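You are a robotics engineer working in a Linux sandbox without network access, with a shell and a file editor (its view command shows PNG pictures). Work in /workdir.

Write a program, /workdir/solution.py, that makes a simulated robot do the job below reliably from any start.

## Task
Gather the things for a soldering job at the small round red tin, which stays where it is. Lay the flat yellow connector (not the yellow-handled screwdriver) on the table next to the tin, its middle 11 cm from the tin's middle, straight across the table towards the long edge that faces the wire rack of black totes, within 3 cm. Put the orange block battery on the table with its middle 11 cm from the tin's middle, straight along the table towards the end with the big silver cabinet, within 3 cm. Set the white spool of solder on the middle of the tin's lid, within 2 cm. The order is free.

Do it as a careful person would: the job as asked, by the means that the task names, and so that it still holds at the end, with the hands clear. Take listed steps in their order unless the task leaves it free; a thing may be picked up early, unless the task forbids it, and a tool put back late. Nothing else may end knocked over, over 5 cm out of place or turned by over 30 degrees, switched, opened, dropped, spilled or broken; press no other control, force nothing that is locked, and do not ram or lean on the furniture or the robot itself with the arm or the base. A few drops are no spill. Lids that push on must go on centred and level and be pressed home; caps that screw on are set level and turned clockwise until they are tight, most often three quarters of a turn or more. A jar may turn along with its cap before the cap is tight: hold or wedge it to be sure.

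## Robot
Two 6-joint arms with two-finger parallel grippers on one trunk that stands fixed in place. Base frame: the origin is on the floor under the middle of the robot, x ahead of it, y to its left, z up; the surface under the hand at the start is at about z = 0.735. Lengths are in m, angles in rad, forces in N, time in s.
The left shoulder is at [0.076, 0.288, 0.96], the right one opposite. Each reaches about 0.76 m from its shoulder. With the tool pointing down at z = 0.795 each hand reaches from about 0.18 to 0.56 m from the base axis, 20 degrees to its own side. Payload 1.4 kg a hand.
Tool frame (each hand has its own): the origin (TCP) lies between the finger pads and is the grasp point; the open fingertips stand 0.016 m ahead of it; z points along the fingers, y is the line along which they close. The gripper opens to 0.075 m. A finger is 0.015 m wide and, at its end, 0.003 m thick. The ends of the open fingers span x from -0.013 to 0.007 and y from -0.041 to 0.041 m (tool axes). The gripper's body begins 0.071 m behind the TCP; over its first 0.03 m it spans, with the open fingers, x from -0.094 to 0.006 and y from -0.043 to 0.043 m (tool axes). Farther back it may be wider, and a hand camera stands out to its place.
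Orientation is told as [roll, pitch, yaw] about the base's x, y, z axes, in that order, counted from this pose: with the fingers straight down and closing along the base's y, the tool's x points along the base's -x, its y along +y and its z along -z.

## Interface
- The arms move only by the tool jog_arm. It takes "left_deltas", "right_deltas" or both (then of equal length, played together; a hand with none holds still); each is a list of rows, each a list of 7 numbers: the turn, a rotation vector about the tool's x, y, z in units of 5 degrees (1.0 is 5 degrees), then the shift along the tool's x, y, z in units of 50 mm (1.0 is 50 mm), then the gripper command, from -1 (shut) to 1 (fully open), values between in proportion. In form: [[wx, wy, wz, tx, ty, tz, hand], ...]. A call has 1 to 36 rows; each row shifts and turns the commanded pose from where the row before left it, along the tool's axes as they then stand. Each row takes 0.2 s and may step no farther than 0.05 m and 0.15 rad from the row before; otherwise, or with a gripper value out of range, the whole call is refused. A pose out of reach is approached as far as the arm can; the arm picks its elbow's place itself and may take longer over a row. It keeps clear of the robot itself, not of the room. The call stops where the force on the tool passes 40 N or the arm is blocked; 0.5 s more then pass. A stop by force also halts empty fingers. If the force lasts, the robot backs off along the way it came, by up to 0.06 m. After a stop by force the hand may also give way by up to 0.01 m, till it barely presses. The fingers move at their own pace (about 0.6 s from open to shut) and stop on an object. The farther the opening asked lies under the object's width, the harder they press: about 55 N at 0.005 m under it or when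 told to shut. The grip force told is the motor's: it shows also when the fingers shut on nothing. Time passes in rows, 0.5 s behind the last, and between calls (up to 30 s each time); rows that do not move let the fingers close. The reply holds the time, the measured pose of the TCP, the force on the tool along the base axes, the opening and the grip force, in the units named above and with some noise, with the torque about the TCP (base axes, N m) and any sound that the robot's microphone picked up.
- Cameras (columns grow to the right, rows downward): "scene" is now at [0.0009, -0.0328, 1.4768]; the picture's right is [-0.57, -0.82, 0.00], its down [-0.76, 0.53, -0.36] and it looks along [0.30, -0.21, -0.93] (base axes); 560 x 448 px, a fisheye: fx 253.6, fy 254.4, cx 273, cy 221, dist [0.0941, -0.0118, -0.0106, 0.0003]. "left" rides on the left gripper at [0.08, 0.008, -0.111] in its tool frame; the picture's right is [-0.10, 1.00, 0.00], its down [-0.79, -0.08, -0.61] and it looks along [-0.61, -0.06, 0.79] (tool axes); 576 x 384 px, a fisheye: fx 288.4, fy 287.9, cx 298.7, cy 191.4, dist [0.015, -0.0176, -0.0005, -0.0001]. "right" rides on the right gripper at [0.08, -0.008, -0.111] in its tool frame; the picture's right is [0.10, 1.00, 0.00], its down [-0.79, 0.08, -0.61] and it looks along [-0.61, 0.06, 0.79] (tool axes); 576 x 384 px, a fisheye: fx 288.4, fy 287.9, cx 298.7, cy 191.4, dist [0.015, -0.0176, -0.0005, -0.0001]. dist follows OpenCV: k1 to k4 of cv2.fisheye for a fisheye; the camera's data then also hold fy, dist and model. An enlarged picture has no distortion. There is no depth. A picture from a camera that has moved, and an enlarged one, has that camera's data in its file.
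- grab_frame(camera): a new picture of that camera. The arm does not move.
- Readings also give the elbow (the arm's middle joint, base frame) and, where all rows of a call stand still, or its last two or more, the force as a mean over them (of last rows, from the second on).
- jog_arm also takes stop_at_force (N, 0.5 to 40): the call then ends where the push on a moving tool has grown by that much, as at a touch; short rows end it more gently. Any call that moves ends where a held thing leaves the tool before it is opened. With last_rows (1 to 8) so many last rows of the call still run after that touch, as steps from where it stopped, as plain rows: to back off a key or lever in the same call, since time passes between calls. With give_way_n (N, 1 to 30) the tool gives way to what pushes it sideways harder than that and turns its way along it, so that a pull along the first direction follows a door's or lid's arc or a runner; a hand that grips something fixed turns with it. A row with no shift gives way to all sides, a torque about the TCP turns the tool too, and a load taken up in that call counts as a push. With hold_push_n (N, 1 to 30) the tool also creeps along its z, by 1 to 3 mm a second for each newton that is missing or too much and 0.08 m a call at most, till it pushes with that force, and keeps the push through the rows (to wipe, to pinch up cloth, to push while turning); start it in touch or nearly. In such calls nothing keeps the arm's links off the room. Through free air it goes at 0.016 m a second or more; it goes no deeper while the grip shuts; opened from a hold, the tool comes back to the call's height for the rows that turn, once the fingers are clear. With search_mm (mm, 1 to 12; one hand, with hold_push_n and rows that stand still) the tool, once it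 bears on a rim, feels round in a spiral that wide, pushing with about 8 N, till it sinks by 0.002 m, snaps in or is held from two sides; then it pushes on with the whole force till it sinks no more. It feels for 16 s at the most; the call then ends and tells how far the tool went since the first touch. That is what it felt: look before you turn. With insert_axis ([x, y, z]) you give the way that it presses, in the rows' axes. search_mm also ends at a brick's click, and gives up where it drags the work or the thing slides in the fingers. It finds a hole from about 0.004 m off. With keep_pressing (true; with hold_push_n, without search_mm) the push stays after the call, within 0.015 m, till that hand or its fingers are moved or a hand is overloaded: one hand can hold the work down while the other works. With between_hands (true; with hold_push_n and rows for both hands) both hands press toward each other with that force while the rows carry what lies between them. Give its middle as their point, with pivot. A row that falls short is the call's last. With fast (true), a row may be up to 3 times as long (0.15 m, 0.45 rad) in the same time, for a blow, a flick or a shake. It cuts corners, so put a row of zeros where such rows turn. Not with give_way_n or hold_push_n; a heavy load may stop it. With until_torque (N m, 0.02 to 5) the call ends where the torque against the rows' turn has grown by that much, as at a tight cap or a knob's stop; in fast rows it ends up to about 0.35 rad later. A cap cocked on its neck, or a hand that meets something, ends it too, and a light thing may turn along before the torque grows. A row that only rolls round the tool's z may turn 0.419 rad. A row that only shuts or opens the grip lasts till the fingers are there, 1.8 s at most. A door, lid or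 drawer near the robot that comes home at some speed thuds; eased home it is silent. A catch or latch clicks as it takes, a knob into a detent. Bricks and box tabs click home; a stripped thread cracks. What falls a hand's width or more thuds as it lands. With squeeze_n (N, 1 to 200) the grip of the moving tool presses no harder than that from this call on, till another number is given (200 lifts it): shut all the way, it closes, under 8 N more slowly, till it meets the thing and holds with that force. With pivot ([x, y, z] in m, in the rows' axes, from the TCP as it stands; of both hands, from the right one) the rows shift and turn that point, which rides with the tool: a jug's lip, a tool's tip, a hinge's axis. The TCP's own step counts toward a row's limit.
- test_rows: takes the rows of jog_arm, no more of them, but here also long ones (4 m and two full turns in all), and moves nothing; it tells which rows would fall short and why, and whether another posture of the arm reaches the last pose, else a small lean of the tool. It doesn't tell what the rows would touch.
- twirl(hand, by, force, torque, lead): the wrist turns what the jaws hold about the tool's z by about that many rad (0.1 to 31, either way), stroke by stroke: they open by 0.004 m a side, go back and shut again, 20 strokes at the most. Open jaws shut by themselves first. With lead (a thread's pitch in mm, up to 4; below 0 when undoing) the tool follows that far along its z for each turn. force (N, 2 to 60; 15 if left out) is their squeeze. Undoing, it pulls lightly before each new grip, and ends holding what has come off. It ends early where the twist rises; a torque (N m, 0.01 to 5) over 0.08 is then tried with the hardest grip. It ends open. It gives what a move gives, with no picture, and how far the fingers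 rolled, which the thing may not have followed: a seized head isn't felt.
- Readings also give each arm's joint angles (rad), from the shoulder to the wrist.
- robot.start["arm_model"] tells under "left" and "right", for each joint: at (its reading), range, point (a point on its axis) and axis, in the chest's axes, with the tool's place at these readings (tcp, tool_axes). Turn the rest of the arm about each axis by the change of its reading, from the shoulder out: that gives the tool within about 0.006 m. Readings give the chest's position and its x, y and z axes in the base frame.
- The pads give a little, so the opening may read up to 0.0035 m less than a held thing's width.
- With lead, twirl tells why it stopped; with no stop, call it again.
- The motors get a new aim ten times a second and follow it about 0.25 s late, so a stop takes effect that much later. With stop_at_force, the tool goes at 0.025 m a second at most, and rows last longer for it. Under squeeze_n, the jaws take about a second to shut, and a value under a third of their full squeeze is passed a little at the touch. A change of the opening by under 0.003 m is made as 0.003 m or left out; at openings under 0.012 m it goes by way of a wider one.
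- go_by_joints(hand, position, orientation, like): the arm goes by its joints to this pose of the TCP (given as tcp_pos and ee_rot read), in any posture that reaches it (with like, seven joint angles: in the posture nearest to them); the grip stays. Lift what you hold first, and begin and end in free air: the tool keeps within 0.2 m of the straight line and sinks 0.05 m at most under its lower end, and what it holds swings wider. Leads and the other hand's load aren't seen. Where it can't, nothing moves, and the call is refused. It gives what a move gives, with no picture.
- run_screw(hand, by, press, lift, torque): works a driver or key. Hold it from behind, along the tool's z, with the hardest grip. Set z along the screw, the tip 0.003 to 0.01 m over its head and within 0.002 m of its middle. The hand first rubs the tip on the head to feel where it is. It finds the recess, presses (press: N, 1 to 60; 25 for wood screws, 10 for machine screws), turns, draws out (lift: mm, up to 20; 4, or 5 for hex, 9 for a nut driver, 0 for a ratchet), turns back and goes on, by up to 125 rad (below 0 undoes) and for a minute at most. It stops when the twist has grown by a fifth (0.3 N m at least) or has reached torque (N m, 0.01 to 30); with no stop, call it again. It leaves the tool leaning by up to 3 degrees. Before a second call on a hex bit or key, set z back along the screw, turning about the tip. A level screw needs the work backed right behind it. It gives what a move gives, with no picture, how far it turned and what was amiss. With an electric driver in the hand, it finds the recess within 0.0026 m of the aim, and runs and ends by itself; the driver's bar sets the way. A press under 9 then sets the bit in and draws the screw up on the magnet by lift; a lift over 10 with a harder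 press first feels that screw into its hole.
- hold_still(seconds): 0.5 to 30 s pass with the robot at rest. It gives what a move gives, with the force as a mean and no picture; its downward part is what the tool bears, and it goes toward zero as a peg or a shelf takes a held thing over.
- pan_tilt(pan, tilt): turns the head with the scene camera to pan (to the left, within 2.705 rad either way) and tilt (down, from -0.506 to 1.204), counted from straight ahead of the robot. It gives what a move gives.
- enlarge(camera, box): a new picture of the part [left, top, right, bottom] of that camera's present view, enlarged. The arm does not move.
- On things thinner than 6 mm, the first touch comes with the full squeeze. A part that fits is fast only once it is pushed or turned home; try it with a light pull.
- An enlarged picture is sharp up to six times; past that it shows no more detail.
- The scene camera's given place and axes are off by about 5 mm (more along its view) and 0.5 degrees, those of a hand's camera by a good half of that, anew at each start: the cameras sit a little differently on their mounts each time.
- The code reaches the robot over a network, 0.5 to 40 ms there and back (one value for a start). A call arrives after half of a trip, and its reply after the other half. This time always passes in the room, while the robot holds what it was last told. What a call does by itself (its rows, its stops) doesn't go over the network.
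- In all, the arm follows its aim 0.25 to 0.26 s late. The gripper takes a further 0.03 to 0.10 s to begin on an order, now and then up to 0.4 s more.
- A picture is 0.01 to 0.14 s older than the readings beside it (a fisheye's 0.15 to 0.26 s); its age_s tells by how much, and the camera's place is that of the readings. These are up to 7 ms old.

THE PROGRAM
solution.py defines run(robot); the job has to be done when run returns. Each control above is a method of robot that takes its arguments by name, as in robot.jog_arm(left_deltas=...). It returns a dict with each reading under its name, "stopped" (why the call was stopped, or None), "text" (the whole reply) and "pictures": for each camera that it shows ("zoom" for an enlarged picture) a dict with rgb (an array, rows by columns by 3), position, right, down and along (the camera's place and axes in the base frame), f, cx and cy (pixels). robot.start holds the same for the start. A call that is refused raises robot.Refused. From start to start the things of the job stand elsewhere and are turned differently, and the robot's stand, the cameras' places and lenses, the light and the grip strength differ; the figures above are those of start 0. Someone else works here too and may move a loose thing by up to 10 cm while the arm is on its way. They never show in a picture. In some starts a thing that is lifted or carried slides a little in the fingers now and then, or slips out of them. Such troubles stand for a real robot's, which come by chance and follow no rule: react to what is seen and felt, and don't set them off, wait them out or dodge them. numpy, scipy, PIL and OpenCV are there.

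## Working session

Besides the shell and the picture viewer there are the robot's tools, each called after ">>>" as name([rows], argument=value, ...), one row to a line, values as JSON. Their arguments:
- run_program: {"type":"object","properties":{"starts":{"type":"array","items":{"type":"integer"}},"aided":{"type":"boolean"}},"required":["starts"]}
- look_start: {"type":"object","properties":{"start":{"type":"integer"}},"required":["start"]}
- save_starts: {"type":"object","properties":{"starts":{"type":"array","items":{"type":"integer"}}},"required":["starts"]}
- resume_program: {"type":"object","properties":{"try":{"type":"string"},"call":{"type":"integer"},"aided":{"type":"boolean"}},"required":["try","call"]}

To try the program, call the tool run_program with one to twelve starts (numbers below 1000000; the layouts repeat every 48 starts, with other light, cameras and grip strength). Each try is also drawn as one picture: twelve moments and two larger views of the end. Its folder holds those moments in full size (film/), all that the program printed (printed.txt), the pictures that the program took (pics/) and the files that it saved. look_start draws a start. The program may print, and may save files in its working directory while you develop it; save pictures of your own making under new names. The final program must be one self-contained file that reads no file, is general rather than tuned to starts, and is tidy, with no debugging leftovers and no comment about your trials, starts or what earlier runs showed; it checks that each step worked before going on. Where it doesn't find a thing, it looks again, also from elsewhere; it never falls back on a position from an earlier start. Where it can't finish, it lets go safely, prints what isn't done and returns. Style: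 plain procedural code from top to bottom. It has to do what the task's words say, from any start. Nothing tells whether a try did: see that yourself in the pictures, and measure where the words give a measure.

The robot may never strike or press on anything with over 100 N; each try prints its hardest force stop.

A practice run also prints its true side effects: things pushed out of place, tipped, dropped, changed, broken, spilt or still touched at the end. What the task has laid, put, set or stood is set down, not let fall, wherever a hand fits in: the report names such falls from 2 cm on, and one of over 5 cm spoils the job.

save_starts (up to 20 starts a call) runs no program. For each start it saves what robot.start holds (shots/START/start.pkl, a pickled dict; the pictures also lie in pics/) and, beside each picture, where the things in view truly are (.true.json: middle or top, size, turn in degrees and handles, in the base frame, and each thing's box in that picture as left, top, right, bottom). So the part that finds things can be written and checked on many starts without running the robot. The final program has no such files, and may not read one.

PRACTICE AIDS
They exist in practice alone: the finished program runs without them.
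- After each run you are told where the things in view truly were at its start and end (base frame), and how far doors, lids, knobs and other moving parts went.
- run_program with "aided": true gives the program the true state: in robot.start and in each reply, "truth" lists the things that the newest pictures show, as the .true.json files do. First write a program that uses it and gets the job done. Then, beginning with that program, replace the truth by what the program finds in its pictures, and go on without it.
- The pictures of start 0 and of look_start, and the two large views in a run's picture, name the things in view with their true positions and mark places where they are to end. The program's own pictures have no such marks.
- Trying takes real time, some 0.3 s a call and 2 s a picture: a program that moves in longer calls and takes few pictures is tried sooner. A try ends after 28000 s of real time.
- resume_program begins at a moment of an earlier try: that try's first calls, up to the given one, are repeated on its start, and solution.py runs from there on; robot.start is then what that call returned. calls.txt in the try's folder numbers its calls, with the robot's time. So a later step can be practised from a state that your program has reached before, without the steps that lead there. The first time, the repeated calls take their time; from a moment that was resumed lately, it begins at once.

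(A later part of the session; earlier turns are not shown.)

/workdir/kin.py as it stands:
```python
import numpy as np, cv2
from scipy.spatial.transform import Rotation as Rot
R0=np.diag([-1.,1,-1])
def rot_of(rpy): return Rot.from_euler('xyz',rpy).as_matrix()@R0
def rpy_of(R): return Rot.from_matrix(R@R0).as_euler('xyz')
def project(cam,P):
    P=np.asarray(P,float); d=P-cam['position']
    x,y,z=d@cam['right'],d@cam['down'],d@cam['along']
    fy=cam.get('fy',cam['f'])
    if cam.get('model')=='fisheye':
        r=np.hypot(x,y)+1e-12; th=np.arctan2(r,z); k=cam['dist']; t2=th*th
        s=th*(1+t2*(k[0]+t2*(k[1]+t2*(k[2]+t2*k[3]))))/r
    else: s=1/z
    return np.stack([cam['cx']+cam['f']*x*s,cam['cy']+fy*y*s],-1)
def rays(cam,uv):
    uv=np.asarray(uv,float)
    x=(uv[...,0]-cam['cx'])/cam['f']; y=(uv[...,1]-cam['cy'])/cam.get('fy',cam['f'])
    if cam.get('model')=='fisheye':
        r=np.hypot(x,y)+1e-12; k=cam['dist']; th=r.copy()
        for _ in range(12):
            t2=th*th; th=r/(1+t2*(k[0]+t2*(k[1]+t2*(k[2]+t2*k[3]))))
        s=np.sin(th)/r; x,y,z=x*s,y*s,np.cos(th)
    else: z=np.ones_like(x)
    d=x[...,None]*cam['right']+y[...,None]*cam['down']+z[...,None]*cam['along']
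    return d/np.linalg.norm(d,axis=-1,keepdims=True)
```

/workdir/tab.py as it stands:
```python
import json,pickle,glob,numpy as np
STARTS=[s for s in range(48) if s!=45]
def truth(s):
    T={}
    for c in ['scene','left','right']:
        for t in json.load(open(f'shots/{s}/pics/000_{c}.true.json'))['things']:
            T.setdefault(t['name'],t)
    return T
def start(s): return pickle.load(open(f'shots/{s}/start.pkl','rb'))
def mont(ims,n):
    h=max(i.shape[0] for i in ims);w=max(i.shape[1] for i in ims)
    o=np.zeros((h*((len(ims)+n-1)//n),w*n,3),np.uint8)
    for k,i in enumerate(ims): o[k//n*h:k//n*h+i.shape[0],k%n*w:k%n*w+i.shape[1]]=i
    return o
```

View /workdir/pics/m2.png

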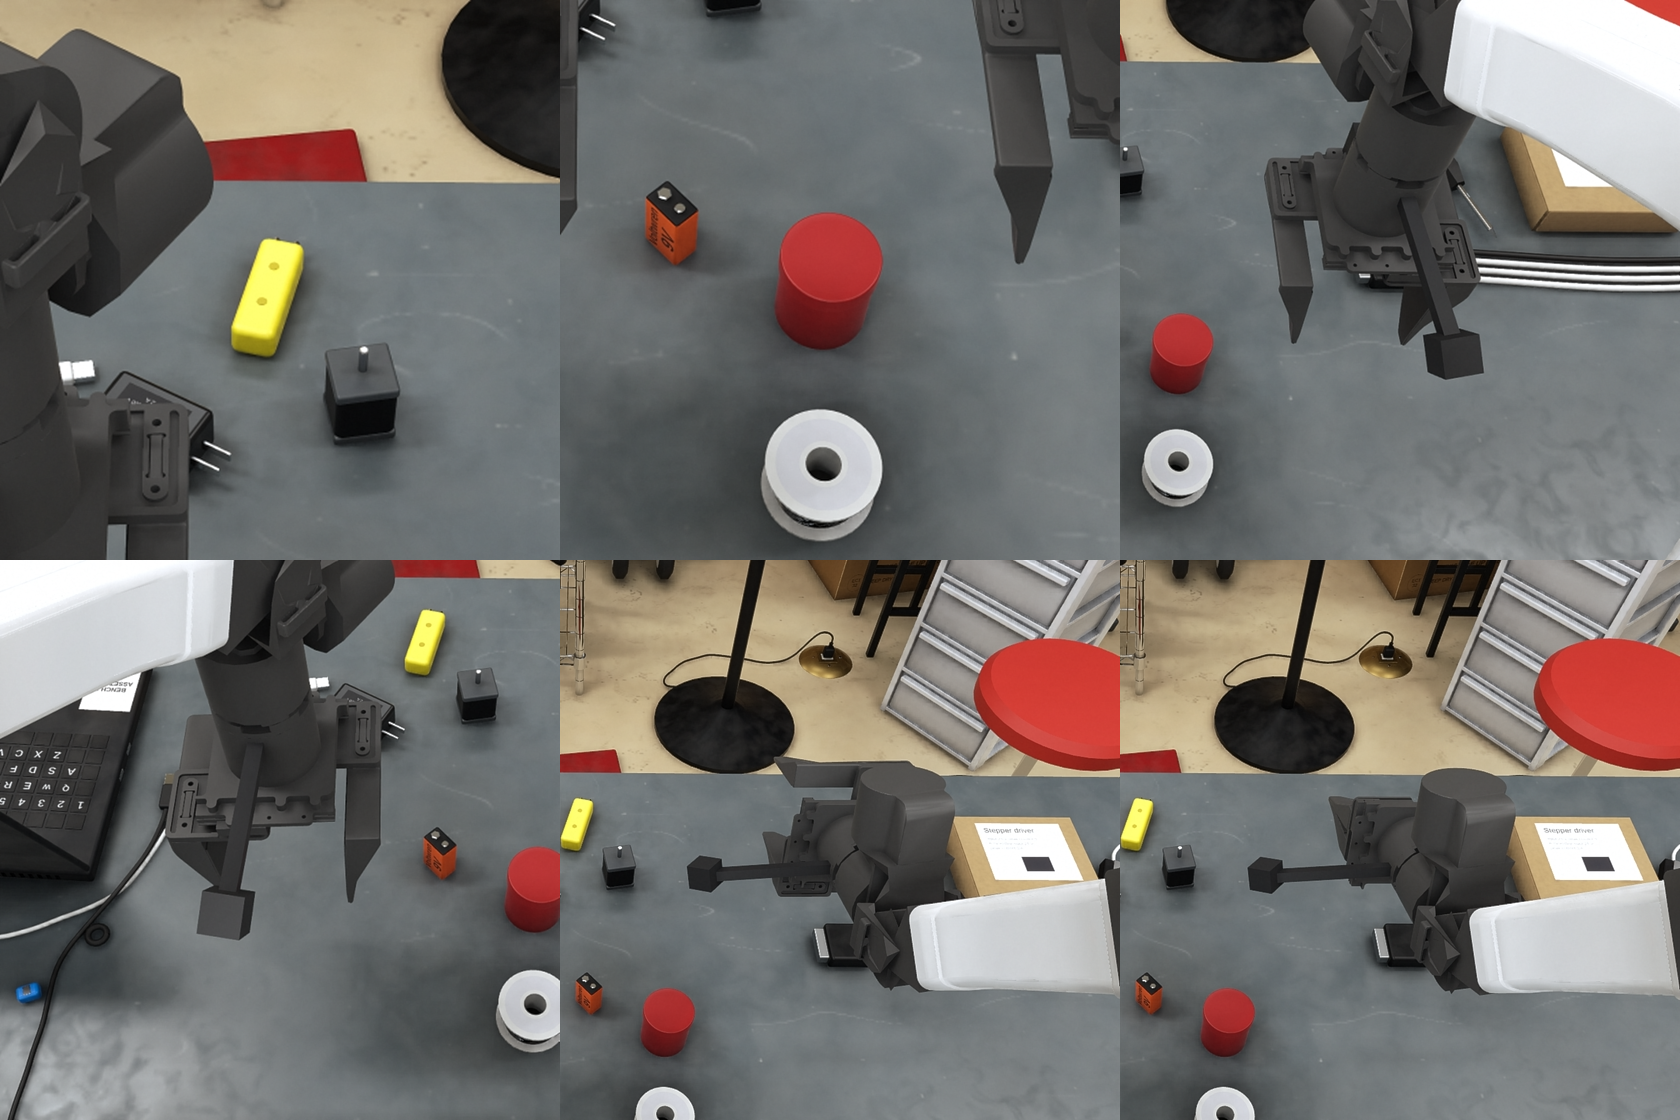

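```bash
cd /workdir; cat > camerr.py <<'E'
from tab import *; from kin import *
from scipy.optimize import least_squares
np.set_printoptions(precision=1,suppress=True,linewidth=200)
def corners(t):
    a=np.radians(t['yaw']); R=Rot.from_euler('z',a).as_matrix()
    c=np.array([[i,j,k] for i in(-.5,.5) for j in(-.5,.5) for k in(-.5,.5)])*t['size']
    return c@R.T+t['centre']
def moved(cam,x):
    c=dict(cam); R=Rot.from_rotvec(x[3:]).as_matrix()
    c['position']=cam['position']+x[:3]
    for k in('right','down','along'): c[k]=R@cam[k]
    return c
for name in ['scene','left','right']:
  for s in STARTS[:24]:
    d=start(s); cam=d['pictures'][name]
    th=[t for t in json.load(open(f'shots/{s}/pics/000_{name}.true.json'))['things'] if 'box' in t and 'centre' in t and 'size' in t and t.get('tilt',0)==0]
    if len(th)<4: continue
    def res(x):
        c=moved(cam,x); o=[]
        for t in th:
            p=project(c,corners(t)); o+=list(np.r_[p.min(0),p.max(0)]-t['box'])
        return np.array(o)
    r=least_squares(res,np.zeros(6),loss='soft_l1',x_scale=.01)
    o=f"{name} {s} n={len(th)} rms0 {np.sqrt((res(np.zeros(6))**2).mean()):.1f} rms {np.sqrt((r.fun**2).mean()):.2f} dp {r.x[:3]*1000} dr {np.degrees(r.x[3:])}"
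    if name!='scene':
        tcp=np.array(d[name+'_tcp_pos']); dt=cam['position']+r.x[:3]+Rot.from_rotvec(r.x[3:]).apply(tcp-cam['position'])-tcp
        o+=f" dtcp {dt*1000}"
    print(o)
E
python3 camerr.py
```

```text
scene 0 n=8 rms0 4.5 rms 3.09 dp [ 39.2 116.  105.5] dr [-7.7  5.7 -1.8]
scene 1 n=6 rms0 3.5 rms 2.85 dp [ 41.1 -15.5  61.4] dr [ 1.5  3.5 -0.1]
scene 2 n=7 rms0 4.6 rms 3.24 dp [ 6.7 64.4 84.1] dr [-3.6  2.4 -1.4]
scene 3 n=7 rms0 3.6 rms 3.01 dp [ 26.3  26.1 100.9] dr [-1.9  4.5 -0.8]
scene 4 n=7 rms0 3.7 rms 2.77 dp [19.5 39.2 66.7] dr [-3.   3.  -0.5]
scene 5 n=11 rms0 6.1 rms 5.52 dp [-18.6  71.2  38.2] dr [-5.2 -0.2 -1.7]
scene 6 n=8 rms0 3.0 rms 2.68 dp [11.2 -8.5 19.2] dr [1.  1.3 0.3]
scene 7 n=9 rms0 3.7 rms 3.65 dp [-21.4   2.9  16.2] dr [-0.2 -0.7 -0.5]
scene 8 n=10 rms0 7.4 rms 7.03 dp [-3.1 -3.6 16.7] dr [ 0.1 -0.4  0.1]
scene 9 n=10 rms0 5.3 rms 4.20 dp [-73.9  28.7  -1.3] dr [-1.8 -3.9 -1.1]
scene 10 n=8 rms0 3.3 rms 2.70 dp [  8.1 -14.6  28.1] dr [1.3 1.  0.4]
scene 11 n=9 rms0 3.1 rms 2.77 dp [-17.   10.7   4.5] dr [-0.2 -0.1 -1. ]
scene 12 n=10 rms0 2.8 rms 2.40 dp [22.5 71.5 41. ] dr [-4.4  2.2 -1.1]
scene 13 n=7 rms0 8.4 rms 6.55 dp [42.5 16.9 43.7] dr [-1.4  2.9 -0.1]
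scene 14 n=6 rms0 4.1 rms 2.89 dp [ -2.5 -32.9  32.1] dr [2.6 0.  0.2]
scene 15 n=6 rms0 4.7 rms 4.03 dp [-40.3  97.3  19.1] dr [-6.7 -1.  -1.6]
scene 16 n=11 rms0 8.9 rms 7.74 dp [-70.   87.1  14. ] dr [-4.9 -3.7 -3.7]
scene 17 n=5 rms0 3.0 rms 2.37 dp [-3.6 -9.  25.9] dr [1.3 0.7 0.5]
scene 18 n=8 rms0 5.1 rms 4.22 dp [-15.5  -2.3   6.4] dr [ 0.4 -0.9  0.1]
scene 19 n=10 rms0 8.0 rms 6.23 dp [-148.1  119.8   66.2] dr [-8.3 -6.7 -5.3]
scene 20 n=8 rms0 3.4 rms 3.22 dp [ 3.6 10.9 25.3] dr [-0.7  1.4 -0.4]
scene 21 n=8 rms0 3.1 rms 2.92 dp [19.1  1.8 51.3] dr [ 1.   2.5 -1.4]
scene 22 n=4 rms0 3.8 rms 3.21 dp [-64.5 -63.6  12.3] dr [ 4.3 -2.8  1. ]
scene 23 n=9 rms0 10.2 rms 8.31 dp [-101.1  229.    64.4] dr [-13.6  -3.7  -5.6]
left 0 n=11 rms0 8.3 rms 5.57 dp [-0.  1.  2.] dr [-1.4  2.1  1.3] dtcp [-4.  -0.1 -0.6]
left 1 n=11 rms0 7.4 rms 3.90 dp [-2.1  8.1  5.3] dr [-1.1  0.9 -2.3] dtcp [-4.3  2.8  4.3]
left 2 n=12 rms0 8.4 rms 6.17 dp [-5.5  9.3 -1.7] dr [ 0.6 -0.5 -3.2] dtcp [-5.1  5.9 -1.1]
left 3 n=12 rms0 7.2 rms 4.20 dp [-2.1 -7.  -4.3] dr [ 0.3 -2.2 -0. ] dtcp [ 2.1 -6.3 -1.3]
left 4 n=11 rms0 8.3 rms 5.58 dp [ 8.4  3.2 -0.7] dr [ 1.8  1.6 -1.4] dtcp [ 5.   4.7 -3.1]
left 5 n=10 rms0 32.0 rms 14.60 dp [-14.5   9.9 -42.2] dr [-7.7 -6.2 -6.7] dtcp [ -4.9 -14.4 -30.6]
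left 6 n=11 rms0 10.5 rms 5.33 dp [ 4.1 -0.5 -5.2] dr [ 3.7 -0.3 -1.9] dtcp [ 4.6  4.1 -5.1]
left 7 n=12 rms0 17.8 rms 6.89 dp [-10.9  -4.7 -11.1] dr [-2.1 -1.   8.1] dtcp [-8.4  2.9 -9.5]
left 8 n=10 rms0 57.5 rms 26.78 dp [46.1 15.  43. ] dr [-3.1  8.6 -4.4] dtcp [27.6  3.2 33.2]
left 9 n=10 rms0 9.8 rms 5.16 dp [-18.    0.9 -23.9] dr [-3.1 -3.1  1.8] dtcp [-11.7  -2.4 -19. ]
left 10 n=10 rms0 7.8 rms 4.88 dp [5.5 2.4 0.9] dr [0.7 1.7 1.6] dtcp [ 2.3  5.9 -1.6]
left 11 n=12 rms0 20.3 rms 5.61 dp [ -4.5 -10.5  -9. ] dr [-4.6 -1.5  2.5] dtcp [ -1.2 -16.   -6.1]
left 12 n=12 rms0 4.6 rms 4.40 dp [-0.3  6.6  3.5] dr [-0.5  0.4 -1. ] dtcp [-1.2  4.3  3. ]
left 13 n=8 rms0 74.1 rms 45.94 dp [68.8  4.3 24.7] dr [-1.9  6.6 -0.2] dtcp [55.4  0.3 16.4]
left 14 n=12 rms0 10.8 rms 4.58 dp [-1.   7.7 -0.9] dr [-3.   0.2 -2.2] dtcp [-1.9 -1.1 -0.5]
left 15 n=11 rms0 7.0 rms 4.71 dp [-4.9  4.3  1.7] dr [ 0.1  0.4 -2.5] dtcp [-6.2  1.   1.2]
left 16 n=11 rms0 43.5 rms 35.33 dp [37.1  3.2 16.8] dr [-1.5  6.6 -0.6] dtcp [23.6 -0.5  8.7]
left 17 n=11 rms0 12.6 rms 6.41 dp [ 3.7 11.7 -0.8] dr [1.3 2.7 0.2] dtcp [-1.7 14.5 -4.6]
left 18 n=10 rms0 20.1 rms 17.71 dp [  9.9 -11.3  22.5] dr [ 1.7  3.7 -1. ] dtcp [ 2.4 -9.2 17.4]
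left 19 n=9 rms0 51.4 rms 29.55 dp [36.7 35.3 24.3] dr [-2.9  4.8 -3.7] dtcp [26.2 24.6 18.6]
left 20 n=11 rms0 13.4 rms 5.75 dp [8.9 7.2 1.4] dr [ 3.6  2.  -1.2] dtcp [ 4.8 12.6 -1.7]
left 21 n=11 rms0 6.3 rms 4.58 dp [ 3.8 -8.6 -1.1] dr [2.1 0.9 0.9] dtcp [ 2.2 -3.  -2.6]
left 22 n=10 rms0 13.2 rms 8.67 dp [ 0.6 -1.9 -1. ] dr [-2.3 -0.3 -0.4] dtcp [ 1.2 -7.  -0.1]
left 23 n=11 rms0 10.3 rms 9.70 dp [-13.4   9.3  -8.5] dr [-1.5 -3.  -3.2] dtcp [-8.2  1.8 -3.8]
right 0 n=9 rms0 6.7 rms 5.91 dp [-3.3  1.7 12. ] dr [-1.3 -0.3 -0.3] dtcp [-2.6 -1.3 12.3]
right 1 n=11 rms0 14.4 rms 7.04 dp [-11.7  16.9  -1.7] dr [ 2.7 -2.2 -3.3] dtcp [-7.  17.6  1.8]
right 2 n=9 rms0 13.9 rms 4.34 dp [-10.8  22.5  15.8] dr [-0.3 -0.7 -6.2] dtcp [-9.1 13.2 16.9]
right 3 n=8 rms0 11.8 rms 6.35 dp [10.3  5.6 33.5] dr [-3.1  6.  -3.6] dtcp [-1.6 -5.2 25.6]
right 4 n=10 rms0 10.3 rms 8.04 dp [-11.1   2.4   5.1] dr [-0.8 -2.3  1.4] dtcp [-6.9  2.9  8.2]
right 5 n=9 rms0 20.3 rms 9.10 dp [-12.8  16.   18.4] dr [-4.9 -1.6 -6.5] dtcp [-9.7 -2.8 20.7]
right 6 n=11 rms0 17.7 rms 5.97 dp [-17.9   5.8  -2.6] dr [ 0.5 -6.9 -1.8] dtcp [-4.8  3.9  8. ]
right 7 n=8 rms0 5.4 rms 4.12 dp [-20.2  11.4   8.5] dr [-3.1 -3.2 -0.7] dtcp [-13.9   4.6  12.8]
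right 8 n=11 rms0 13.6 rms 11.22 dp [ -4.1 -12.5   6.1] dr [-0.7  0.9  1.1] dtcp [ -6.1 -12.4   4.7]
right 9 n=10 rms0 16.4 rms 13.33 dp [ 1.  -3.9 12.2] dr [-1.1 -0.6  2.9] dtcp [ 1.8 -2.1 12.9]
right 10 n=10 rms0 10.8 rms 6.46 dp [-4.8  1.7 -0.6] dr [-1.1 -1.4  3.4] dtcp [-2.7  4.3  1.2]
right 11 n=10 rms0 22.1 rms 13.37 dp [-27.8  13.4 -11.5] dr [ 2.7 -7.2  2.9] dtcp [-15.1  22.8  -0.1]
right 12 n=10 rms0 14.7 rms 5.00 dp [-22.6  15.    9.1] dr [-1.  -4.5 -3.9] dtcp [-13.7   7.5  15.6]
right 13 n=7 rms0 9.9 rms 9.50 dp [  7.9 -12.4   6. ] dr [-0.4  1.1 -0.1] dtcp [  5.7 -13.3   4.5]
right 14 n=9 rms0 7.5 rms 5.25 dp [-2.6  8.6  5.3] dr [-2.7 -1.1  0.2] dtcp [-0.5  3.5  6.5]
right 15 n=9 rms0 13.6 rms 6.07 dp [-11.1  18.1  11.9] dr [ 1.4 -1.5 -2.6] dtcp [-7.9 17.2 14.2]
right 16 n=10 rms0 16.0 rms 12.55 dp [-1.  -5.9  2.1] dr [-0.1 -1.6  3.1] dtcp [ 1.4 -1.7  4.3]
right 17 n=11 rms0 10.0 rms 9.23 dp [-2.7  7.5 10.3] dr [-1.   0.5  0.3] dtcp [-3.7  5.9  9.4]
right 18 n=8 rms0 7.2 rms 5.15 dp [-8.1 -5.7  3.5] dr [ 0.7  1.5 -0.9] dtcp [-10.9  -5.6   1.5]
right 19 n=9 rms0 20.8 rms 10.20 dp [-15.2  -5.3  30.4] dr [ 1.6 -0.6  2.5] dtcp [-14.4   1.4  31.6]
right 20 n=9 rms0 6.9 rms 5.76 dp [-5.5  5.4 15.6] dr [-1.8 -0.1  0.2] dtcp [-5.4  2.3 15.4]
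right 21 n=9 rms0 13.0 rms 4.83 dp [-7.5 20.1 12.7] dr [-0.4 -1.1 -4.8] dtcp [-5.  12.6 14.2]
right 22 n=5 rms0 9.2 rms 5.38 dp [-2.1 24.8  9.6] dr [-4.6  2.1 -0.5] dtcp [-6.2 14.9  6.4]
right 23 n=11 rms0 14.5 rms 14.05 dp [-1.1 -6.6  6.8] dr [-1.4 -0.2 -1. ] dtcp [ -0.7 -10.7   6.8]
```

```bash
cd /workdir; python3 - <<'E'
from tab import *; from kin import *
np.set_printoptions(precision=4,suppress=True,linewidth=200)
for s in [0,5]:
  d=start(s)
  for side in ['left','right']:
    m=d['arm_model'][side]
    P=np.array(m['point']);A=np.array(m['axis']);tcp=np.array(m['tcp']);R=np.array(m['tool_axes'])
    print(np.abs(R.T-rot_of(d[side+'_ee_rot'])).max(),np.abs(R-rot_of(d[side+'_ee_rot'])).max())
    q=np.array([0,0,0,np.pi/2,0,np.pi/2,0])-m['at']
    R=R.T
    for i in range(7):
        if i==2: continue
        r=Rot.from_rotvec(A[i]/np.linalg.norm(A[i])*q[i])
        P[i+1:]=r.apply(P[i+1:]-P[i])+P[i] if i<6 else P[i+1:]; 
        if i<6: A[i+1:]=r.apply(A[i+1:])
        tcp=r.apply(tcp-P[i])+P[i]; R=r.as_matrix()@R
    print(side);print(np.c_[P,A]);print(tcp);print(R)
E
```

```text
0.0010999986666669328 0.002999998666666933
left
[[ 0.06    0.3    -0.0409  0.      0.     -1.    ]
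 [ 0.08    0.3     0.      0.0001  1.      0.    ]
 [ 0.08    0.3     0.      0.      0.      0.    ]
 [ 0.0801  0.3     0.2641  0.0001  1.     -0.    ]
 [ 0.3251  0.3     0.3239  0.0001  1.     -0.    ]
 [ 0.3991  0.3     0.3635  0.0001 -0.      1.    ]
 [ 0.4344  0.3     0.3239 -1.     -0.      0.0001]]
[0.5653 0.3    0.2799]
[[-0.     -0.      1.    ]
 [-0.0001  1.      0.    ]
 [-1.     -0.0001 -0.0001]]
0.0007000571665266081 0.0007000571665266081
right
[[ 0.06   -0.3    -0.0409  0.      0.      1.    ]
 [ 0.08   -0.3     0.      0.      1.      0.    ]
 [ 0.08   -0.3     0.      0.      0.      0.    ]
 [ 0.08   -0.3     0.264   0.      1.     -0.    ]
 [ 0.325  -0.3     0.324   0.      1.     -0.    ]
 [ 0.399  -0.3     0.3635 -0.0001  0.     -1.    ]
 [ 0.4343 -0.3     0.324   1.     -0.     -0.    ]]
[ 0.5653 -0.3     0.28  ]
[[-0.      0.      1.    ]
 [-0.0001  1.     -0.    ]
 [-1.     -0.0001 -0.    ]]
0.0011007739829820787 0.017299878500492076
left
[[ 0.06    0.3    -0.0409  0.      0.     -1.    ]
 [ 0.08    0.3    -0.      0.      0.9999  0.    ]
 [ 0.08    0.3    -0.      0.      0.      0.    ]
 [ 0.08    0.3     0.264   0.      0.9999  0.    ]
 [ 0.325   0.3     0.324   0.      0.9999  0.    ]
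 [ 0.399   0.3     0.3635 -0.      0.      1.    ]
 [ 0.4343  0.2999  0.324  -1.      0.     -0.0001]]
[0.5653 0.2999 0.28  ]
[[ 0.0001  0.0001  1.    ]
 [-0.      1.     -0.    ]
 [-1.     -0.      0.0001]]
0.0008747672230625565 0.009644713376830389
right
[[ 0.06   -0.3    -0.0409  0.      0.      1.    ]
 [ 0.08   -0.3    -0.     -0.      1.      0.    ]
 [ 0.08   -0.3    -0.      0.      0.      0.    ]
 [ 0.08   -0.3     0.2639 -0.      1.      0.    ]
 [ 0.325  -0.2999  0.324  -0.      1.      0.    ]
 [ 0.399  -0.3     0.3635  0.      0.     -1.    ]
 [ 0.4343 -0.2999  0.324   1.     -0.0001 -0.    ]]
[ 0.5653 -0.3     0.28  ]
[[-0.     -0.      1.    ]
 [ 0.      1.     -0.0001]
 [-1.      0.     -0.    ]]
```

```bash
cd /workdir; cat >> kin.py <<'E'
SIDE={'left':1.,'right':-1.}
LO=np.array([-2.583,-1.536,0,.035,-1.536,.035,-2.059]);HI=np.array([3.019,2.059,0,3.054,1.536,3.107,2.059])
UP,FORE,BEND,LINK,HZ,HX=.264,np.hypot(.245,.06),np.arctan2(.06,.245),.074,.1663,.044
def ik(side,p,R):
    """vectorised; returns q (...,7), and stretch (m beyond reach, negative inside)"""
    s=SIDE[side]; p=np.asarray(p,float)
    x,z=R[...,:,0],R[...,:,2]
    W=p-HX*x-HZ*z-np.array([.06,.3*s,.96])
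    psi=np.arctan2(W[...,1],W[...,0]); c,sn=np.cos(psi),np.sin(psi)
    zr=z[...,0]*c+z[...,1]*sn; zl=-z[...,0]*sn+z[...,1]*c
    th=np.arctan2(-z[...,2],zr); be=np.arcsin(np.clip(zl,-1,1))
    r=np.hypot(W[...,0],W[...,1])-.02-LINK*np.cos(th); h=W[...,2]+LINK*np.sin(th)
    D=np.hypot(r,h)
    el=np.arccos(np.clip((D*D-UP*UP-FORE*FORE)/(2*UP*FORE),-1,1))
    q2=np.arctan2(r,h)-np.arctan2(FORE*np.sin(el),UP+FORE*np.cos(el))
    q4=el+BEND
    q5=th-q2-q4+np.pi/2
    x0=np.stack([-np.sin(th)*c,-np.sin(th)*sn,-np.cos(th)],-1)
    roll=np.arctan2((np.cross(x0,x)*z).sum(-1),(x0*x).sum(-1))
    q=np.stack([-s*psi,q2,0*q2,q4,q5,np.pi/2+s*be,-s*roll],-1)
    return q,D-UP-FORE
def fk(side,q):
    s=SIDE[side]; q=np.asarray(q,float)
    psi=-s*q[...,0]; e=np.stack([np.cos(psi),np.sin(psi),0*psi],-1); l=np.stack([-np.sin(psi),np.cos(psi),0*psi],-1); u=np.array([0,0,1.])
    def d(a): return np.cos(a)[...,None]*e-np.sin(a)[...,None]*u
    S=np.array([.06,.3*s,.96])+.02*e
    E=S+UP*d(q[...,1]-np.pi/2); a=q[...,1]+q[...,3]-np.pi/2
    J=E+FORE*d(a-BEND); th=a+q[...,4]
    W=J+LINK*d(th); be=(s*(q[...,5]-np.pi/2))[...,None]; ro=(-s*q[...,6])[...,None]
    z=np.cos(be)*d(th)+np.sin(be)*l; x0=d(th+np.pi/2); x=np.cos(ro)*x0+np.sin(ro)*np.cross(z,x0)
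    return W+HX*x+HZ*z,np.stack([x,np.cross(z,x),z],-1),np.stack([S,E,J,W],-2)
E
python3 - <<'E'
from tab import *; from kin import *
np.set_printoptions(precision=4,suppress=True,linewidth=200)
for s in [0,5]:
  d=start(s)
  for side in ['left','right']:
    q,st=ik(side,d[side+'_tcp_pos'],rot_of(d[side+'_ee_rot'])); print(q-d[side+'_joint angles'],fk(side,d[side+'_joint angles'])[0]-d[side+'_tcp_pos'])
print(ik('right',[0.5501, -0.1976, 0.9524],rot_of([1.208, -0.004, -1.564])),[0.171, 0.269, 0.0, 2.314, -0.646, 1.726, 1.627])
# poses that show the gripper to the head camera along its y and x axes
C=np.array([.0255,0,1.49])
for ax in (1,0):
  best=[]
  for p in [np.array([x,y,z]) for x in(.35,.45,.55) for y in(-.1,-.2,0) for z in (1.0,1.1)]:
    v=(p-C)/np.linalg.norm(p-C)
    for sg in(1,-1):
      for a in np.arange(0,6.28,.2):
        b=np.cross(v,[0,0,1]);b/=np.linalg.norm(b); z=np.cos(a)*b+np.sin(a)*np.cross(v,b)
        R=np.c_[np.cross(sg*v,z),sg*v,z] if ax==1 else np.c_[sg*v,np.cross(z,sg*v),z]
        q,st=ik('right',p,R); m=np.delete(np.minimum(q-LO,HI-q),2).min()
        if st<0 and m>.1 and fk('right',q)[2][2:,2].min()>.92: best.append((m,sg,p,rpy_of(R),q))
  best.sort(key=lambda b:-b[0])
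  for sg in (1,-1):
    for b in [b for b in best if b[1]==sg][:2]: print(ax,b)
E
```

```text
[-0.0012  0.0002  0.     -0.0003  0.0005 -0.0005  0.0008] [-0.0002 -0.0002 -0.    ]
[-0.0003 -0.0006  0.      0.0004  0.0007  0.0001 -0.0002] [ 0.0002  0.0002 -0.0001]
[-0.0006  0.0012  0.     -0.0006  0.0025 -0.0007 -0.0007] [0.0003 0.0004 0.0003]
[-0.0012 -0.0012  0.      0.0007 -0.0008 -0.0007 -0.0002] [-0.0003  0.0001 -0.0003]
(array([ 0.1703,  0.2698,  0.    ,  2.315 , -0.6466,  1.7249,  1.6255]), np.float64(-0.25356234217975815)) [0.171, 0.269, 0.0, 2.314, -0.646, 1.726, 1.627]
1 (np.float64(0.43569422509282596), -1, array([ 0.35, -0.1 ,  1.1 ]), array([ 1.7897, -0.6878, -0.636 ]), array([ 0.1476, -0.233 , -0.    ,  2.6183, -1.091 ,  0.662 ,  1.0913]))
1 (np.float64(0.42701427594226826), -1, array([ 0.35, -0.1 ,  1.1 ]), array([ 1.6216, -0.7149, -0.3763]), array([ 0.1175, -0.2207, -0.    ,  2.4458, -0.7404,  0.462 ,  0.9324]))
0 (np.float64(0.5054944144070448), 1, array([0.35, 0.  , 1.1 ]), array([-1.8292, -0.8768, -3.1416]), array([ 0.5459, -0.1469, -0.    ,  2.5088, -1.0305,  0.7608, -0.5025]))
0 (np.float64(0.49586778791235864), 1, array([0.35, 0.  , 1.1 ]), array([-1.6292, -0.8768, -3.1416]), array([ 0.4848, -0.1454, -0.    ,  2.36  , -0.7176,  0.5309, -0.6295]))
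0 (np.float64(0.3102017432764169), -1, array([ 0.35, -0.2 ,  1.  ]), array([ 1.0292,  0.9097, -0.5523]), array([-0.2355,  0.3449,  0.    ,  1.9679,  1.1903,  0.3452,  0.6008]))
0 (np.float64(0.2679839822625153), -1, array([ 0.35, -0.1 ,  1.  ]), array([ 1.0292,  0.9648, -0.2989]), array([0.1048, 0.4284, 0.    , 1.8544, 1.0374, 0.303 , 0.848 ]))
```

```bash
cd /workdir; cat > explib.py <<'E'
import pickle
np.set_printoptions(precision=4,suppress=True,linewidth=200)
class Log:
    def __init__(s,robot): s.r=robot; s.start=robot.start; s.Refused=robot.Refused; s.log=[('start',{},robot.start)]; s.last=robot.start
    def __getattr__(s,n):
        f=getattr(s.r,n)
        def g(**k):
            r=f(**k); s.log.append((n,k,r))
            if 'left_tcp_pos' in r: s.last=r
            return r
        return g
    def save(s):
        out=[]
        for n,k,r in s.log:
            r=dict(r); r['pictures']={c:{a:b for a,b in p.items() if a!='rgb'} for c,p in r.get('pictures',{}).items()}
            out.append((n,k,r))
        pickle.dump(out,open('log.pkl','wb'))
def pose(r,h): return np.array(r[h+'_tcp_pos']),rot_of(r[h+'_ee_rot'])
def orient(head,tilt,roll=0):
    return Rot.from_euler('ZY',[head,-tilt]).as_matrix()@R0@Rot.from_rotvec([0,0,roll]).as_matrix()
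def rows(p0,Ra,p1,Rb,g,step=.02,n=None):
    w=Rot.from_matrix(Ra.T@Rb).as_rotvec()
    n=n or int(max(1,np.ceil(np.linalg.norm(p1-p0)/step),np.ceil(np.linalg.norm(w)/.12)))
    out=[];R=Ra
    for i in range(n):
        out.append([*map(float,w/n/np.radians(5)),*map(float,R.T@(p1-p0)/n/.05),g]); R=R@Rot.from_rotvec(w/n).as_matrix()
    return out
def zoom(rb,camera,cam,p,w):
    u,v=project(cam,p);H,W=(448,560) if camera=='scene' else (384,576)
    u=np.clip(u,w,W-w);v=np.clip(v,w,H-w)
    return rb.enlarge(camera=camera,box=[int(u-w),int(v-w),int(u+w),int(v+w)])
E
cat kin.py explib.py > solution.py; cat >> solution.py <<'E'
def run(robot):
    rb=Log(robot)
    try: main(rb)
    finally: rb.save()
def main(rb):
    T={t['name']:t for t in rb.start['truth']}
    rb.go_by_joints(hand='left',position=[.35,.3,1.1],orientation=list(rpy_of(orient(0,.8))))
    rb.pan_tilt(pan=0.0,tilt=1.0)
    cam=rb.grab_frame(camera='scene')['pictures']['scene']
    for p,o in [([.35,-.1,1.1],[1.7897,-0.6878,-0.636]),([.35,0,1.1],[-1.6292,-0.8768,-3.1416])]:
        r=rb.go_by_joints(hand='right',position=p,orientation=o)
        c,R=pose(r,'right')
        zoom(rb,'scene',cam,c-.1*R[:,2],75)
        rb.jog_arm(right_deltas=[[0,0,0,0,0,0,-1]])
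        zoom(rb,'scene',cam,c-.1*R[:,2],75)
        rb.jog_arm(right_deltas=[[0,0,0,0,0,0,1]])
    p=np.array([.36,-.15,.95]);R=orient(.3,0)
    r=rb.go_by_joints(hand='right',position=list(p),orientation=list(rpy_of(R)))
    def rep(tag,r):
        c,Q=pose(r,'right'); print(tag,r['t'],r['stopped'],'err',(c-p)*1000,np.degrees(Rot.from_matrix(Q@R.T).as_rotvec()),r['right_force'])
    rep('go',r)
    for i in range(3): rep('null',rb.jog_arm(right_deltas=[[0,0,0,0,0,0,1]]))
    rep('hold',rb.hold_still(seconds=2))
    for d,Rn in [([0,0,-.04],R),([0,0,-.04],R),([0,0,.004],R),([0,0,.004],R),([0,0,.004],R),([.04,0,0],R),([-.004,0,0],R),([-.004,0,0],R),([0,.04,0],R),([0,-.004,0],R),([0,-.004,0],R),([0,-.05,0],orient(.3,.5)),([0,0,0],orient(.3,.45)),([0.1,0,0],orient(.8,.45)),([0.15,0,0],orient(.3,.85)),([0,0,-.01],orient(.3,.85)),([0,0,.01],orient(.3,.85))]:
        r=rb.jog_arm(right_deltas=rows(p,R,p+d,Rn,1)); p=p+d;R=Rn; rep(str(d),r)
    for pp,RR in [([.36,-.12,.87],orient(.3,0)),([.36,-.12,.87],orient(.9,0)),([.36,-.12,.87],orient(-.6,0)),([.40,-.08,.87],orient(.5,.4)),([.45,-.06,.87],orient(.5,.8)),([.36,-.12,.87],orient(.3,0)),([.36,-.12,.93],orient(.3,0))]:
        pp=np.array(pp);r=rb.jog_arm(right_deltas=rows(p,R,pp,RR,1)); p=pp;R=RR; rep('view',r)
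        hc=rb.grab_frame(camera='right')['pictures']['right']
        zoom(rb,'right',hc,[.38,-.08,.77],110)
E
```

```text
(no output)
```

>>> run_program(starts=[0], aided=true)

```text
start 0: the program ran to its end; ended at 50 s after 56 calls; force stops 0; side effects: none; picture: runs/006_start0/film.png
truly, at the start (base frame, m): thermocouple connector middle [0.714, -0.005, 0.746], turned -104.0 degrees; work table top [0.59, -0.2, 0.735], turned -90.0 degrees; block battery middle [0.45, -0.018, 0.759], turned 42.0 degrees; solder spool middle [0.308, -0.093, 0.75], turned -155.0 degrees; flux tin lid middle [0.41, -0.1, 0.788], turned -90.0 degrees; flux tin middle [0.41, -0.1, 0.763], turned -90.0 degrees; rubber grommet middle [0.379, 0.275, 0.738], turned -90.0 degrees; motor connector middle [0.525, -0.314, 0.745], turned -90.0 degrees; splice connector middle [0.325, 0.32, 0.74], turned -70.0 degrees; data plug middle [0.526, 0.235, 0.739], turned -90.0 degrees; usb cable middle [0.461, 0.325, 0.737]; power adapter middle [0.606, 0.052, 0.749], turned 60.0 degrees; stepper motor middle [0.63, -0.055, 0.764], turned -80.0 degrees; usb plug middle [0.658, 0.11, 0.738], turned -80.0 degrees; laptop lid middle [0.408, 0.467, 0.871], turned to 107.0 degrees (shut 0.0, open 135.0); blower rotor middle [0.225, 0.442, 1.144], turned to 0.0 degrees (shut 0.0, open 360.0)
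truly, at the end (base frame, m): thermocouple connector middle [0.714, -0.005, 0.746], turned -104.0 degrees; block battery middle [0.45, -0.018, 0.759], turned 42.0 degrees; solder spool middle [0.308, -0.093, 0.75], turned -155.0 degrees; flux tin lid middle [0.41, -0.1, 0.788], turned -90.0 degrees; flux tin middle [0.41, -0.1, 0.763], turned -90.0 degrees; blower rotor middle [0.225, 0.442, 1.144], turned to 0.0 degrees (shut 0.0, open 360.0); laptop lid middle [0.408, 0.467, 0.871], turned to 107.0 degrees (shut 0.0, open 135.0); motor connector middle [0.525, -0.314, 0.745], turned -90.0 degrees; stepper motor middle [0.63, -0.055, 0.764], turned -80.0 degrees; power adapter middle [0.606, 0.052, 0.749], turned 60.0 degrees; splice connector middle [0.325, 0.32, 0.74], turned -70.0 degrees; rubber grommet middle [0.379, 0.275, 0.738], turned -90.0 degrees; usb cable middle [0.461, 0.325, 0.737]; blower stand middle [0.187, 0.489, 0.948], turned -90.0 degrees; blower lead middle [0.097, 0.567, 1.007]; usb plug middle [0.658, 0.11, 0.738], turned -80.0 degrees
truly, parts that move: laptop lid turns from 0 (shut) to 135 (open) degrees: 107 at the start, 107 to 107 on the way, 107 at the end; blower rotor turns from 0 (shut) to 360 (open) degrees: 0 at the start, 0 to 0 on the way, 0 at the end
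go 11.8 None err [-1.6  0.   1.4] [ 0.0859 -0.2733  0.5157] [-3.9, -1.5, -0.5]
null 12.5 None err [-1.5  0.1  1.2] [ 0.086  -0.2733  0.573 ] [-3.5, -2.0, -1.0]
null 13.3 None err [-1.5  0.1  1.2] [ 0.086  -0.2733  0.573 ] [-2.9, -1.7, -0.8]
null 14.0 None err [-1.5  0.1  1.2] [ 0.086  -0.2733  0.573 ] [-4.9, -1.6, -0.7]
hold 16.6 None err [-1.4  0.1  1.2] [ 0.086  -0.2733  0.573 ] [-2.8, -1.8, -1.6]
[0, 0, -0.04] 17.7 None err [1.2 1.4 4. ] [ 0.2811 -0.5122  0.5162] [1.7, 0.8, 2.7]
[0, 0, -0.04] 18.8 None err [1.  1.7 5.6] [ 0.2811 -0.5122  0.5162] [-0.2, 0.5, 2.0]
[0, 0, 0.004] 19.6 None err [0.  1.1 2. ] [ 0.2296 -0.3483  0.5161] [-1.7, -1.1, 0.2]
[0, 0, 0.004] 20.3 None err [-2.  -0.1 -1.1] [-0.0687  0.2186  0.5157] [-1.5, 0.0, -0.6]
[0, 0, 0.004] 21.0 None err [-2.7 -0.6 -2.7] [-0.2639  0.4576  0.5162] [-1.3, 0.4, -1.7]
[0.04, 0, 0] 22.0 None err [-2.5  2.   1. ] [ 0.1189 -0.383   0.1146] [-6.7, -1.9, -0.4]
[-0.004, 0, 0] 22.7 None err [0.9 1.7 0.3] [ 0.1185 -0.3832 -0.    ] [2.8, 1.3, 0.4]
[-0.004, 0, 0] 23.4 None err [-0.7  0.2 -3.3] [-0.3133  0.6227  0.1153] [5.3, 3.1, 0.4]
[0, 0.04, 0] 24.6 None err [-0.1 -2.5  1.2] [ 0.1946 -0.2394  0.2295] [-4.8, -3.9, -0.8]
[0, -0.004, 0] 25.3 None err [0.8 0.3 1.5] [ 0.2283 -0.3491  0.115 ] [-1.9, -0.5, -0.3]
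[0, -0.004, 0] 26.1 None err [-1.   2.6 -0.8] [0.     0.     0.1146] [3.9, 3.2, 0.3]
[0, -0.05, 0] 27.6 None err [ 0.2  1.9 -0.9] [ 0.1552  0.5267 -0.2375] [3.6, 2.2, 0.4]
[0, 0, 0] 28.4 None err [-2.4  1.2  1.6] [ 0.1022 -0.3282  0.2292] [-4.3, -1.6, 0.2]
[0.1, 0, 0] 30.1 None err [-2.5 -0.   1.6] [ 0.0368 -0.538  -0.1184] [-9.2, -0.5, -1.7]
[0.15, 0, 0] 32.3 None err [-2.1  1.   3.5] [0.0226 0.3074 0.6445] [-2.5, -0.4, 0.8]
[0, 0, -0.01] 33.1 None err [ 2.3  2.2 10.3] [ 0.2778 -0.6334  0.6022] [1.1, 0.4, 1.5]
[0, 0, 0.01] 33.8 None err [-0.7  1.1 -1.8] [0.0571 0.198  0.53  ] [-4.7, -0.7, -1.7]
view 37.3 None err [ 2.6 -2.  -1.9] [-0.3076  0.024   0.2868] [5.2, 2.3, -0.2]
view 39.0 None err [ 0.  -1.8 -1.8] [-0.3937  0.6085 -0.4597] [3.8, 2.4, 0.7]
view 42.5 None err [-1.2 -0.2 -2.4] [-0.3439  0.7179  0.4608] [-0.5, -0.2, -1.8]
view 45.1 None err [ 0.2 -1.8 -3.1] [-0.3263  0.6052 -0.6302] [4.1, 0.9, 0.8]
view 46.5 None err [-1.6  1.4 -4.5] [-0.1804  0.7501  0.1469] [5.9, 3.8, -0.6]
view 48.5 None err [ 0.5 -1.2  2.3] [-0.164  -0.0515  0.5157] [-3.7, -2.0, -1.0]
view 49.9 None err [ 0.4 -1.7 -5.3] [-0.7081  0.919   0.4049] [-0.6, -0.1, -2.8]
```

```bash
cd /workdir; ls runs/006_start0 runs/006_start0/pics | tr '\n' ' '; cat > off.py <<'E'
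import pickle,json,glob,os,cv2,numpy as np
from kin import *
from tab import mont
np.set_printoptions(precision=4,suppress=True,linewidth=200)
def loadpic(path):
    c=json.load(open(path[:-4]+'.json'))
    c={k:(np.array(v) if isinstance(v,list) else v) for k,v in c.items()}
    c['rgb']=cv2.imread(path)[...,::-1].copy(); return c
def loadlog(run):
    L=pickle.load(open(f'{run}/log.pkl','rb'))
    for i,(n,k,r) in enumerate(L):
        for c,p in r['pictures'].items():
            f=f'{run}/pics/{i:03d}_{c}.png'
            if os.path.exists(f): p['rgb']=cv2.imread(f)[...,::-1].copy()
    return L
def pose(r,h): return np.array(r[h+'_tcp_pos']),rot_of(r[h+'_ee_rot'])
E
python3 - <<'E'
from off import *
L=loadlog('runs/006_start0')
ims=[]
for i,(n,k,r) in enumerate(L[:14]):
    if n!='enlarge': continue
    c=r['pictures']['zoom']; p,R=pose(r,'right'); im=cv2.resize(c['rgb'],None,fx=1.5,fy=1.5,interpolation=cv2.INTER_CUBIC)
    im=(255*(im/255.)**.7).astype(np.uint8)
    ax=0 if len(ims)<2 else 1
    off=np.array([0,0,0.]) if ax==0 else np.array([0,0,0.])
    def P(a,z):
        v=off.copy();v[ax]=a;v[2]=z; return tuple((project(c,p+R@v)*1.5).round().astype(int))
    for a in np.arange(-.12,.121,.02):
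        for z in np.arange(-.26,.021,.02):
            cv2.circle(im,P(a,z),2,(255,255,0) if abs(a)>1e-6 and abs(z)>1e-6 else (255,0,0),-1)
    for a in np.arange(-.12,.121,.04): cv2.putText(im,f'{a*100:.0f}',P(a,.03),0,.5,(0,255,255),1)
    for z in np.arange(-.24,.021,.04): cv2.putText(im,f'{z*100:.0f}',P(.13,z),0,.5,(0,255,255),1)
    cv2.circle(im,tuple((project(c,p+R@[.08,-.008,-.111])*1.5).round().astype(int)),4,(0,255,0),-1)
    ims.append(im)
cv2.imwrite('pics/m3.png',mont(ims,2)[...,::-1])
E
```

```text
runs/006_start0: calls.txt film film.png log.pkl pics printed.txt solution.py  runs/006_start0/pics: 000_left.json 000_left.png 000_right.json 000_right.png 000_scene.json 000_scene.png 003_scene.json 003_scene.png 005_zoom.json 005_zoom.png 007_zoom.json 007_zoom.png 011_zoom.json 011_zoom.png 013_zoom.json 013_zoom.png 043_right.json 043_right.png 044_zoom.json 044_zoom.png 046_right.json 046_right.png 047_zoom.json 047_zoom.png 050_right.json 050_right.png 051_zoom.json 051_zoom.png 053_right.json 053_right.png 054_zoom.json 054_zoom.png 056_right.json 056_right.png 057_zoom.json 057_zoom.png 060_right.json 060_right.png 061_zoom.json 061_zoom.png 063_right.json 063_right.png 064_zoom.json 064_zoom.png Traceback (most recent call last):
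  File "<stdin>", line 6, in <module>
  File "/workdir/off.py", line 16, in pose
    def pose(r,h): return np.array(r[h+'_tcp_pos']),rot_of(r[h+'_ee_rot'])
                                   ~^^^^^^^^^^^^^^
KeyError: 'right_tcp_pos'
```

View /workdir/pics/m3.png

```text
The path /workdir/pics/m3.png does not exist. Please provide a valid path.
```

```bash
cd /workdir; head -20 runs/006_start0/calls.txt; python3 - <<'E'
import re
s=open('off.py').read()
s=s.replace("""    for i,(n,k,r) in enumerate(L):
        for c,p in r['pictures'].items():
            f=f'{run}/pics/{i:03d}_{c}.png'
            if os.path.exists(f): p['rgb']=cv2.imread(f)[...,::-1].copy()
""","""    F={c:sorted(glob.glob(f'{run}/pics/*_{c}.png'),key=lambda f:int(os.path.basename(f).split('_')[0])) for c in('scene','left','right','zoom')}
    last=None
    for i,(n,k,r) in enumerate(L):
        if 'left_tcp_pos' in r: last=r
        r['state']=last
        for c,p in r['pictures'].items():
            if F[c]:
                p['file']=F[c].pop(0)
                if images: p['rgb']=cv2.imread(p['file'])[...,::-1].copy()
""").replace("def loadlog(run):","def loadlog(run,images=True):").replace("def pose(r,h): return","def pose(r,h):\n    r=r.get('state',r); return")
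open('off.py','w').write(s)
E
cat > grid.py <<'E'
from off import *
L=loadlog('runs/006_start0')
print(L[5][2].keys(),L[3][2].keys(),L[3][2]['text'],L[5][2]['text'])
ims=[]
for i,(n,k,r) in enumerate(L[:14]):
    if n!='enlarge': continue
    c=r['pictures']['zoom']; p,R=pose(r,'right'); im=cv2.resize(c['rgb'],None,fx=1.5,fy=1.5,interpolation=cv2.INTER_CUBIC)
    im=(255*(im/255.)**.7).astype(np.uint8)
    ax=0 if len(ims)<2 else 1
    off=np.array([0,0,0.]) if ax==0 else np.array([0,0,0.])
    def P(a,z):
        v=off.copy();v[ax]=a;v[2]=z; return tuple((project(c,p+R@v)*1.5).round().astype(int))
    for a in np.arange(-.12,.121,.02):
        for z in np.arange(-.26,.021,.02):
            cv2.circle(im,P(a,z),2,(255,255,0) if abs(a)>1e-6 and abs(z)>1e-6 else (255,0,0),-1)
    for a in np.arange(-.12,.121,.04): cv2.putText(im,f'{a*100:.0f}',P(a,.03),0,.5,(0,255,255),1)
    for z in np.arange(-.24,.021,.04): cv2.putText(im,f'{z*100:.0f}',P(.13,z),0,.5,(0,255,255),1)
    cv2.circle(im,tuple((project(c,p+R@[.08,-.008,-.111])*1.5).round().astype(int)),4,(0,255,0),-1)
    ims.append(im)
cv2.imwrite('pics/m3.png',mont(ims,2)[...,::-1])
E
python3 grid.py
```

```text
1 1.3 s go_by_joints
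2 2.7 s pan_tilt
3 2.8 s grab_frame
4 4.3 s go_by_joints
5 4.3 s enlarge
6 5.5 s jog_arm
7 5.5 s enlarge
8 6.7 s jog_arm
9 8.0 s go_by_joints
10 8.0 s enlarge
11 9.2 s jog_arm
12 9.2 s enlarge
13 10.4 s jog_arm
14 11.8 s go_by_joints
15 12.5 s jog_arm
16 13.3 s jog_arm
17 14.0 s jog_arm
18 16.6 s hold_still
19 17.7 s jog_arm
20 18.8 s jog_arm
dict_keys(['stopped', 'text', '3.17 times; it has an f, cx and cy of its own', 'truth', 'pictures', 'state']) dict_keys(['stopped', 'text', 'taken', 'truth', 'pictures', 'state']) taken 3.17 times; it has an f, cx and cy of its own
```

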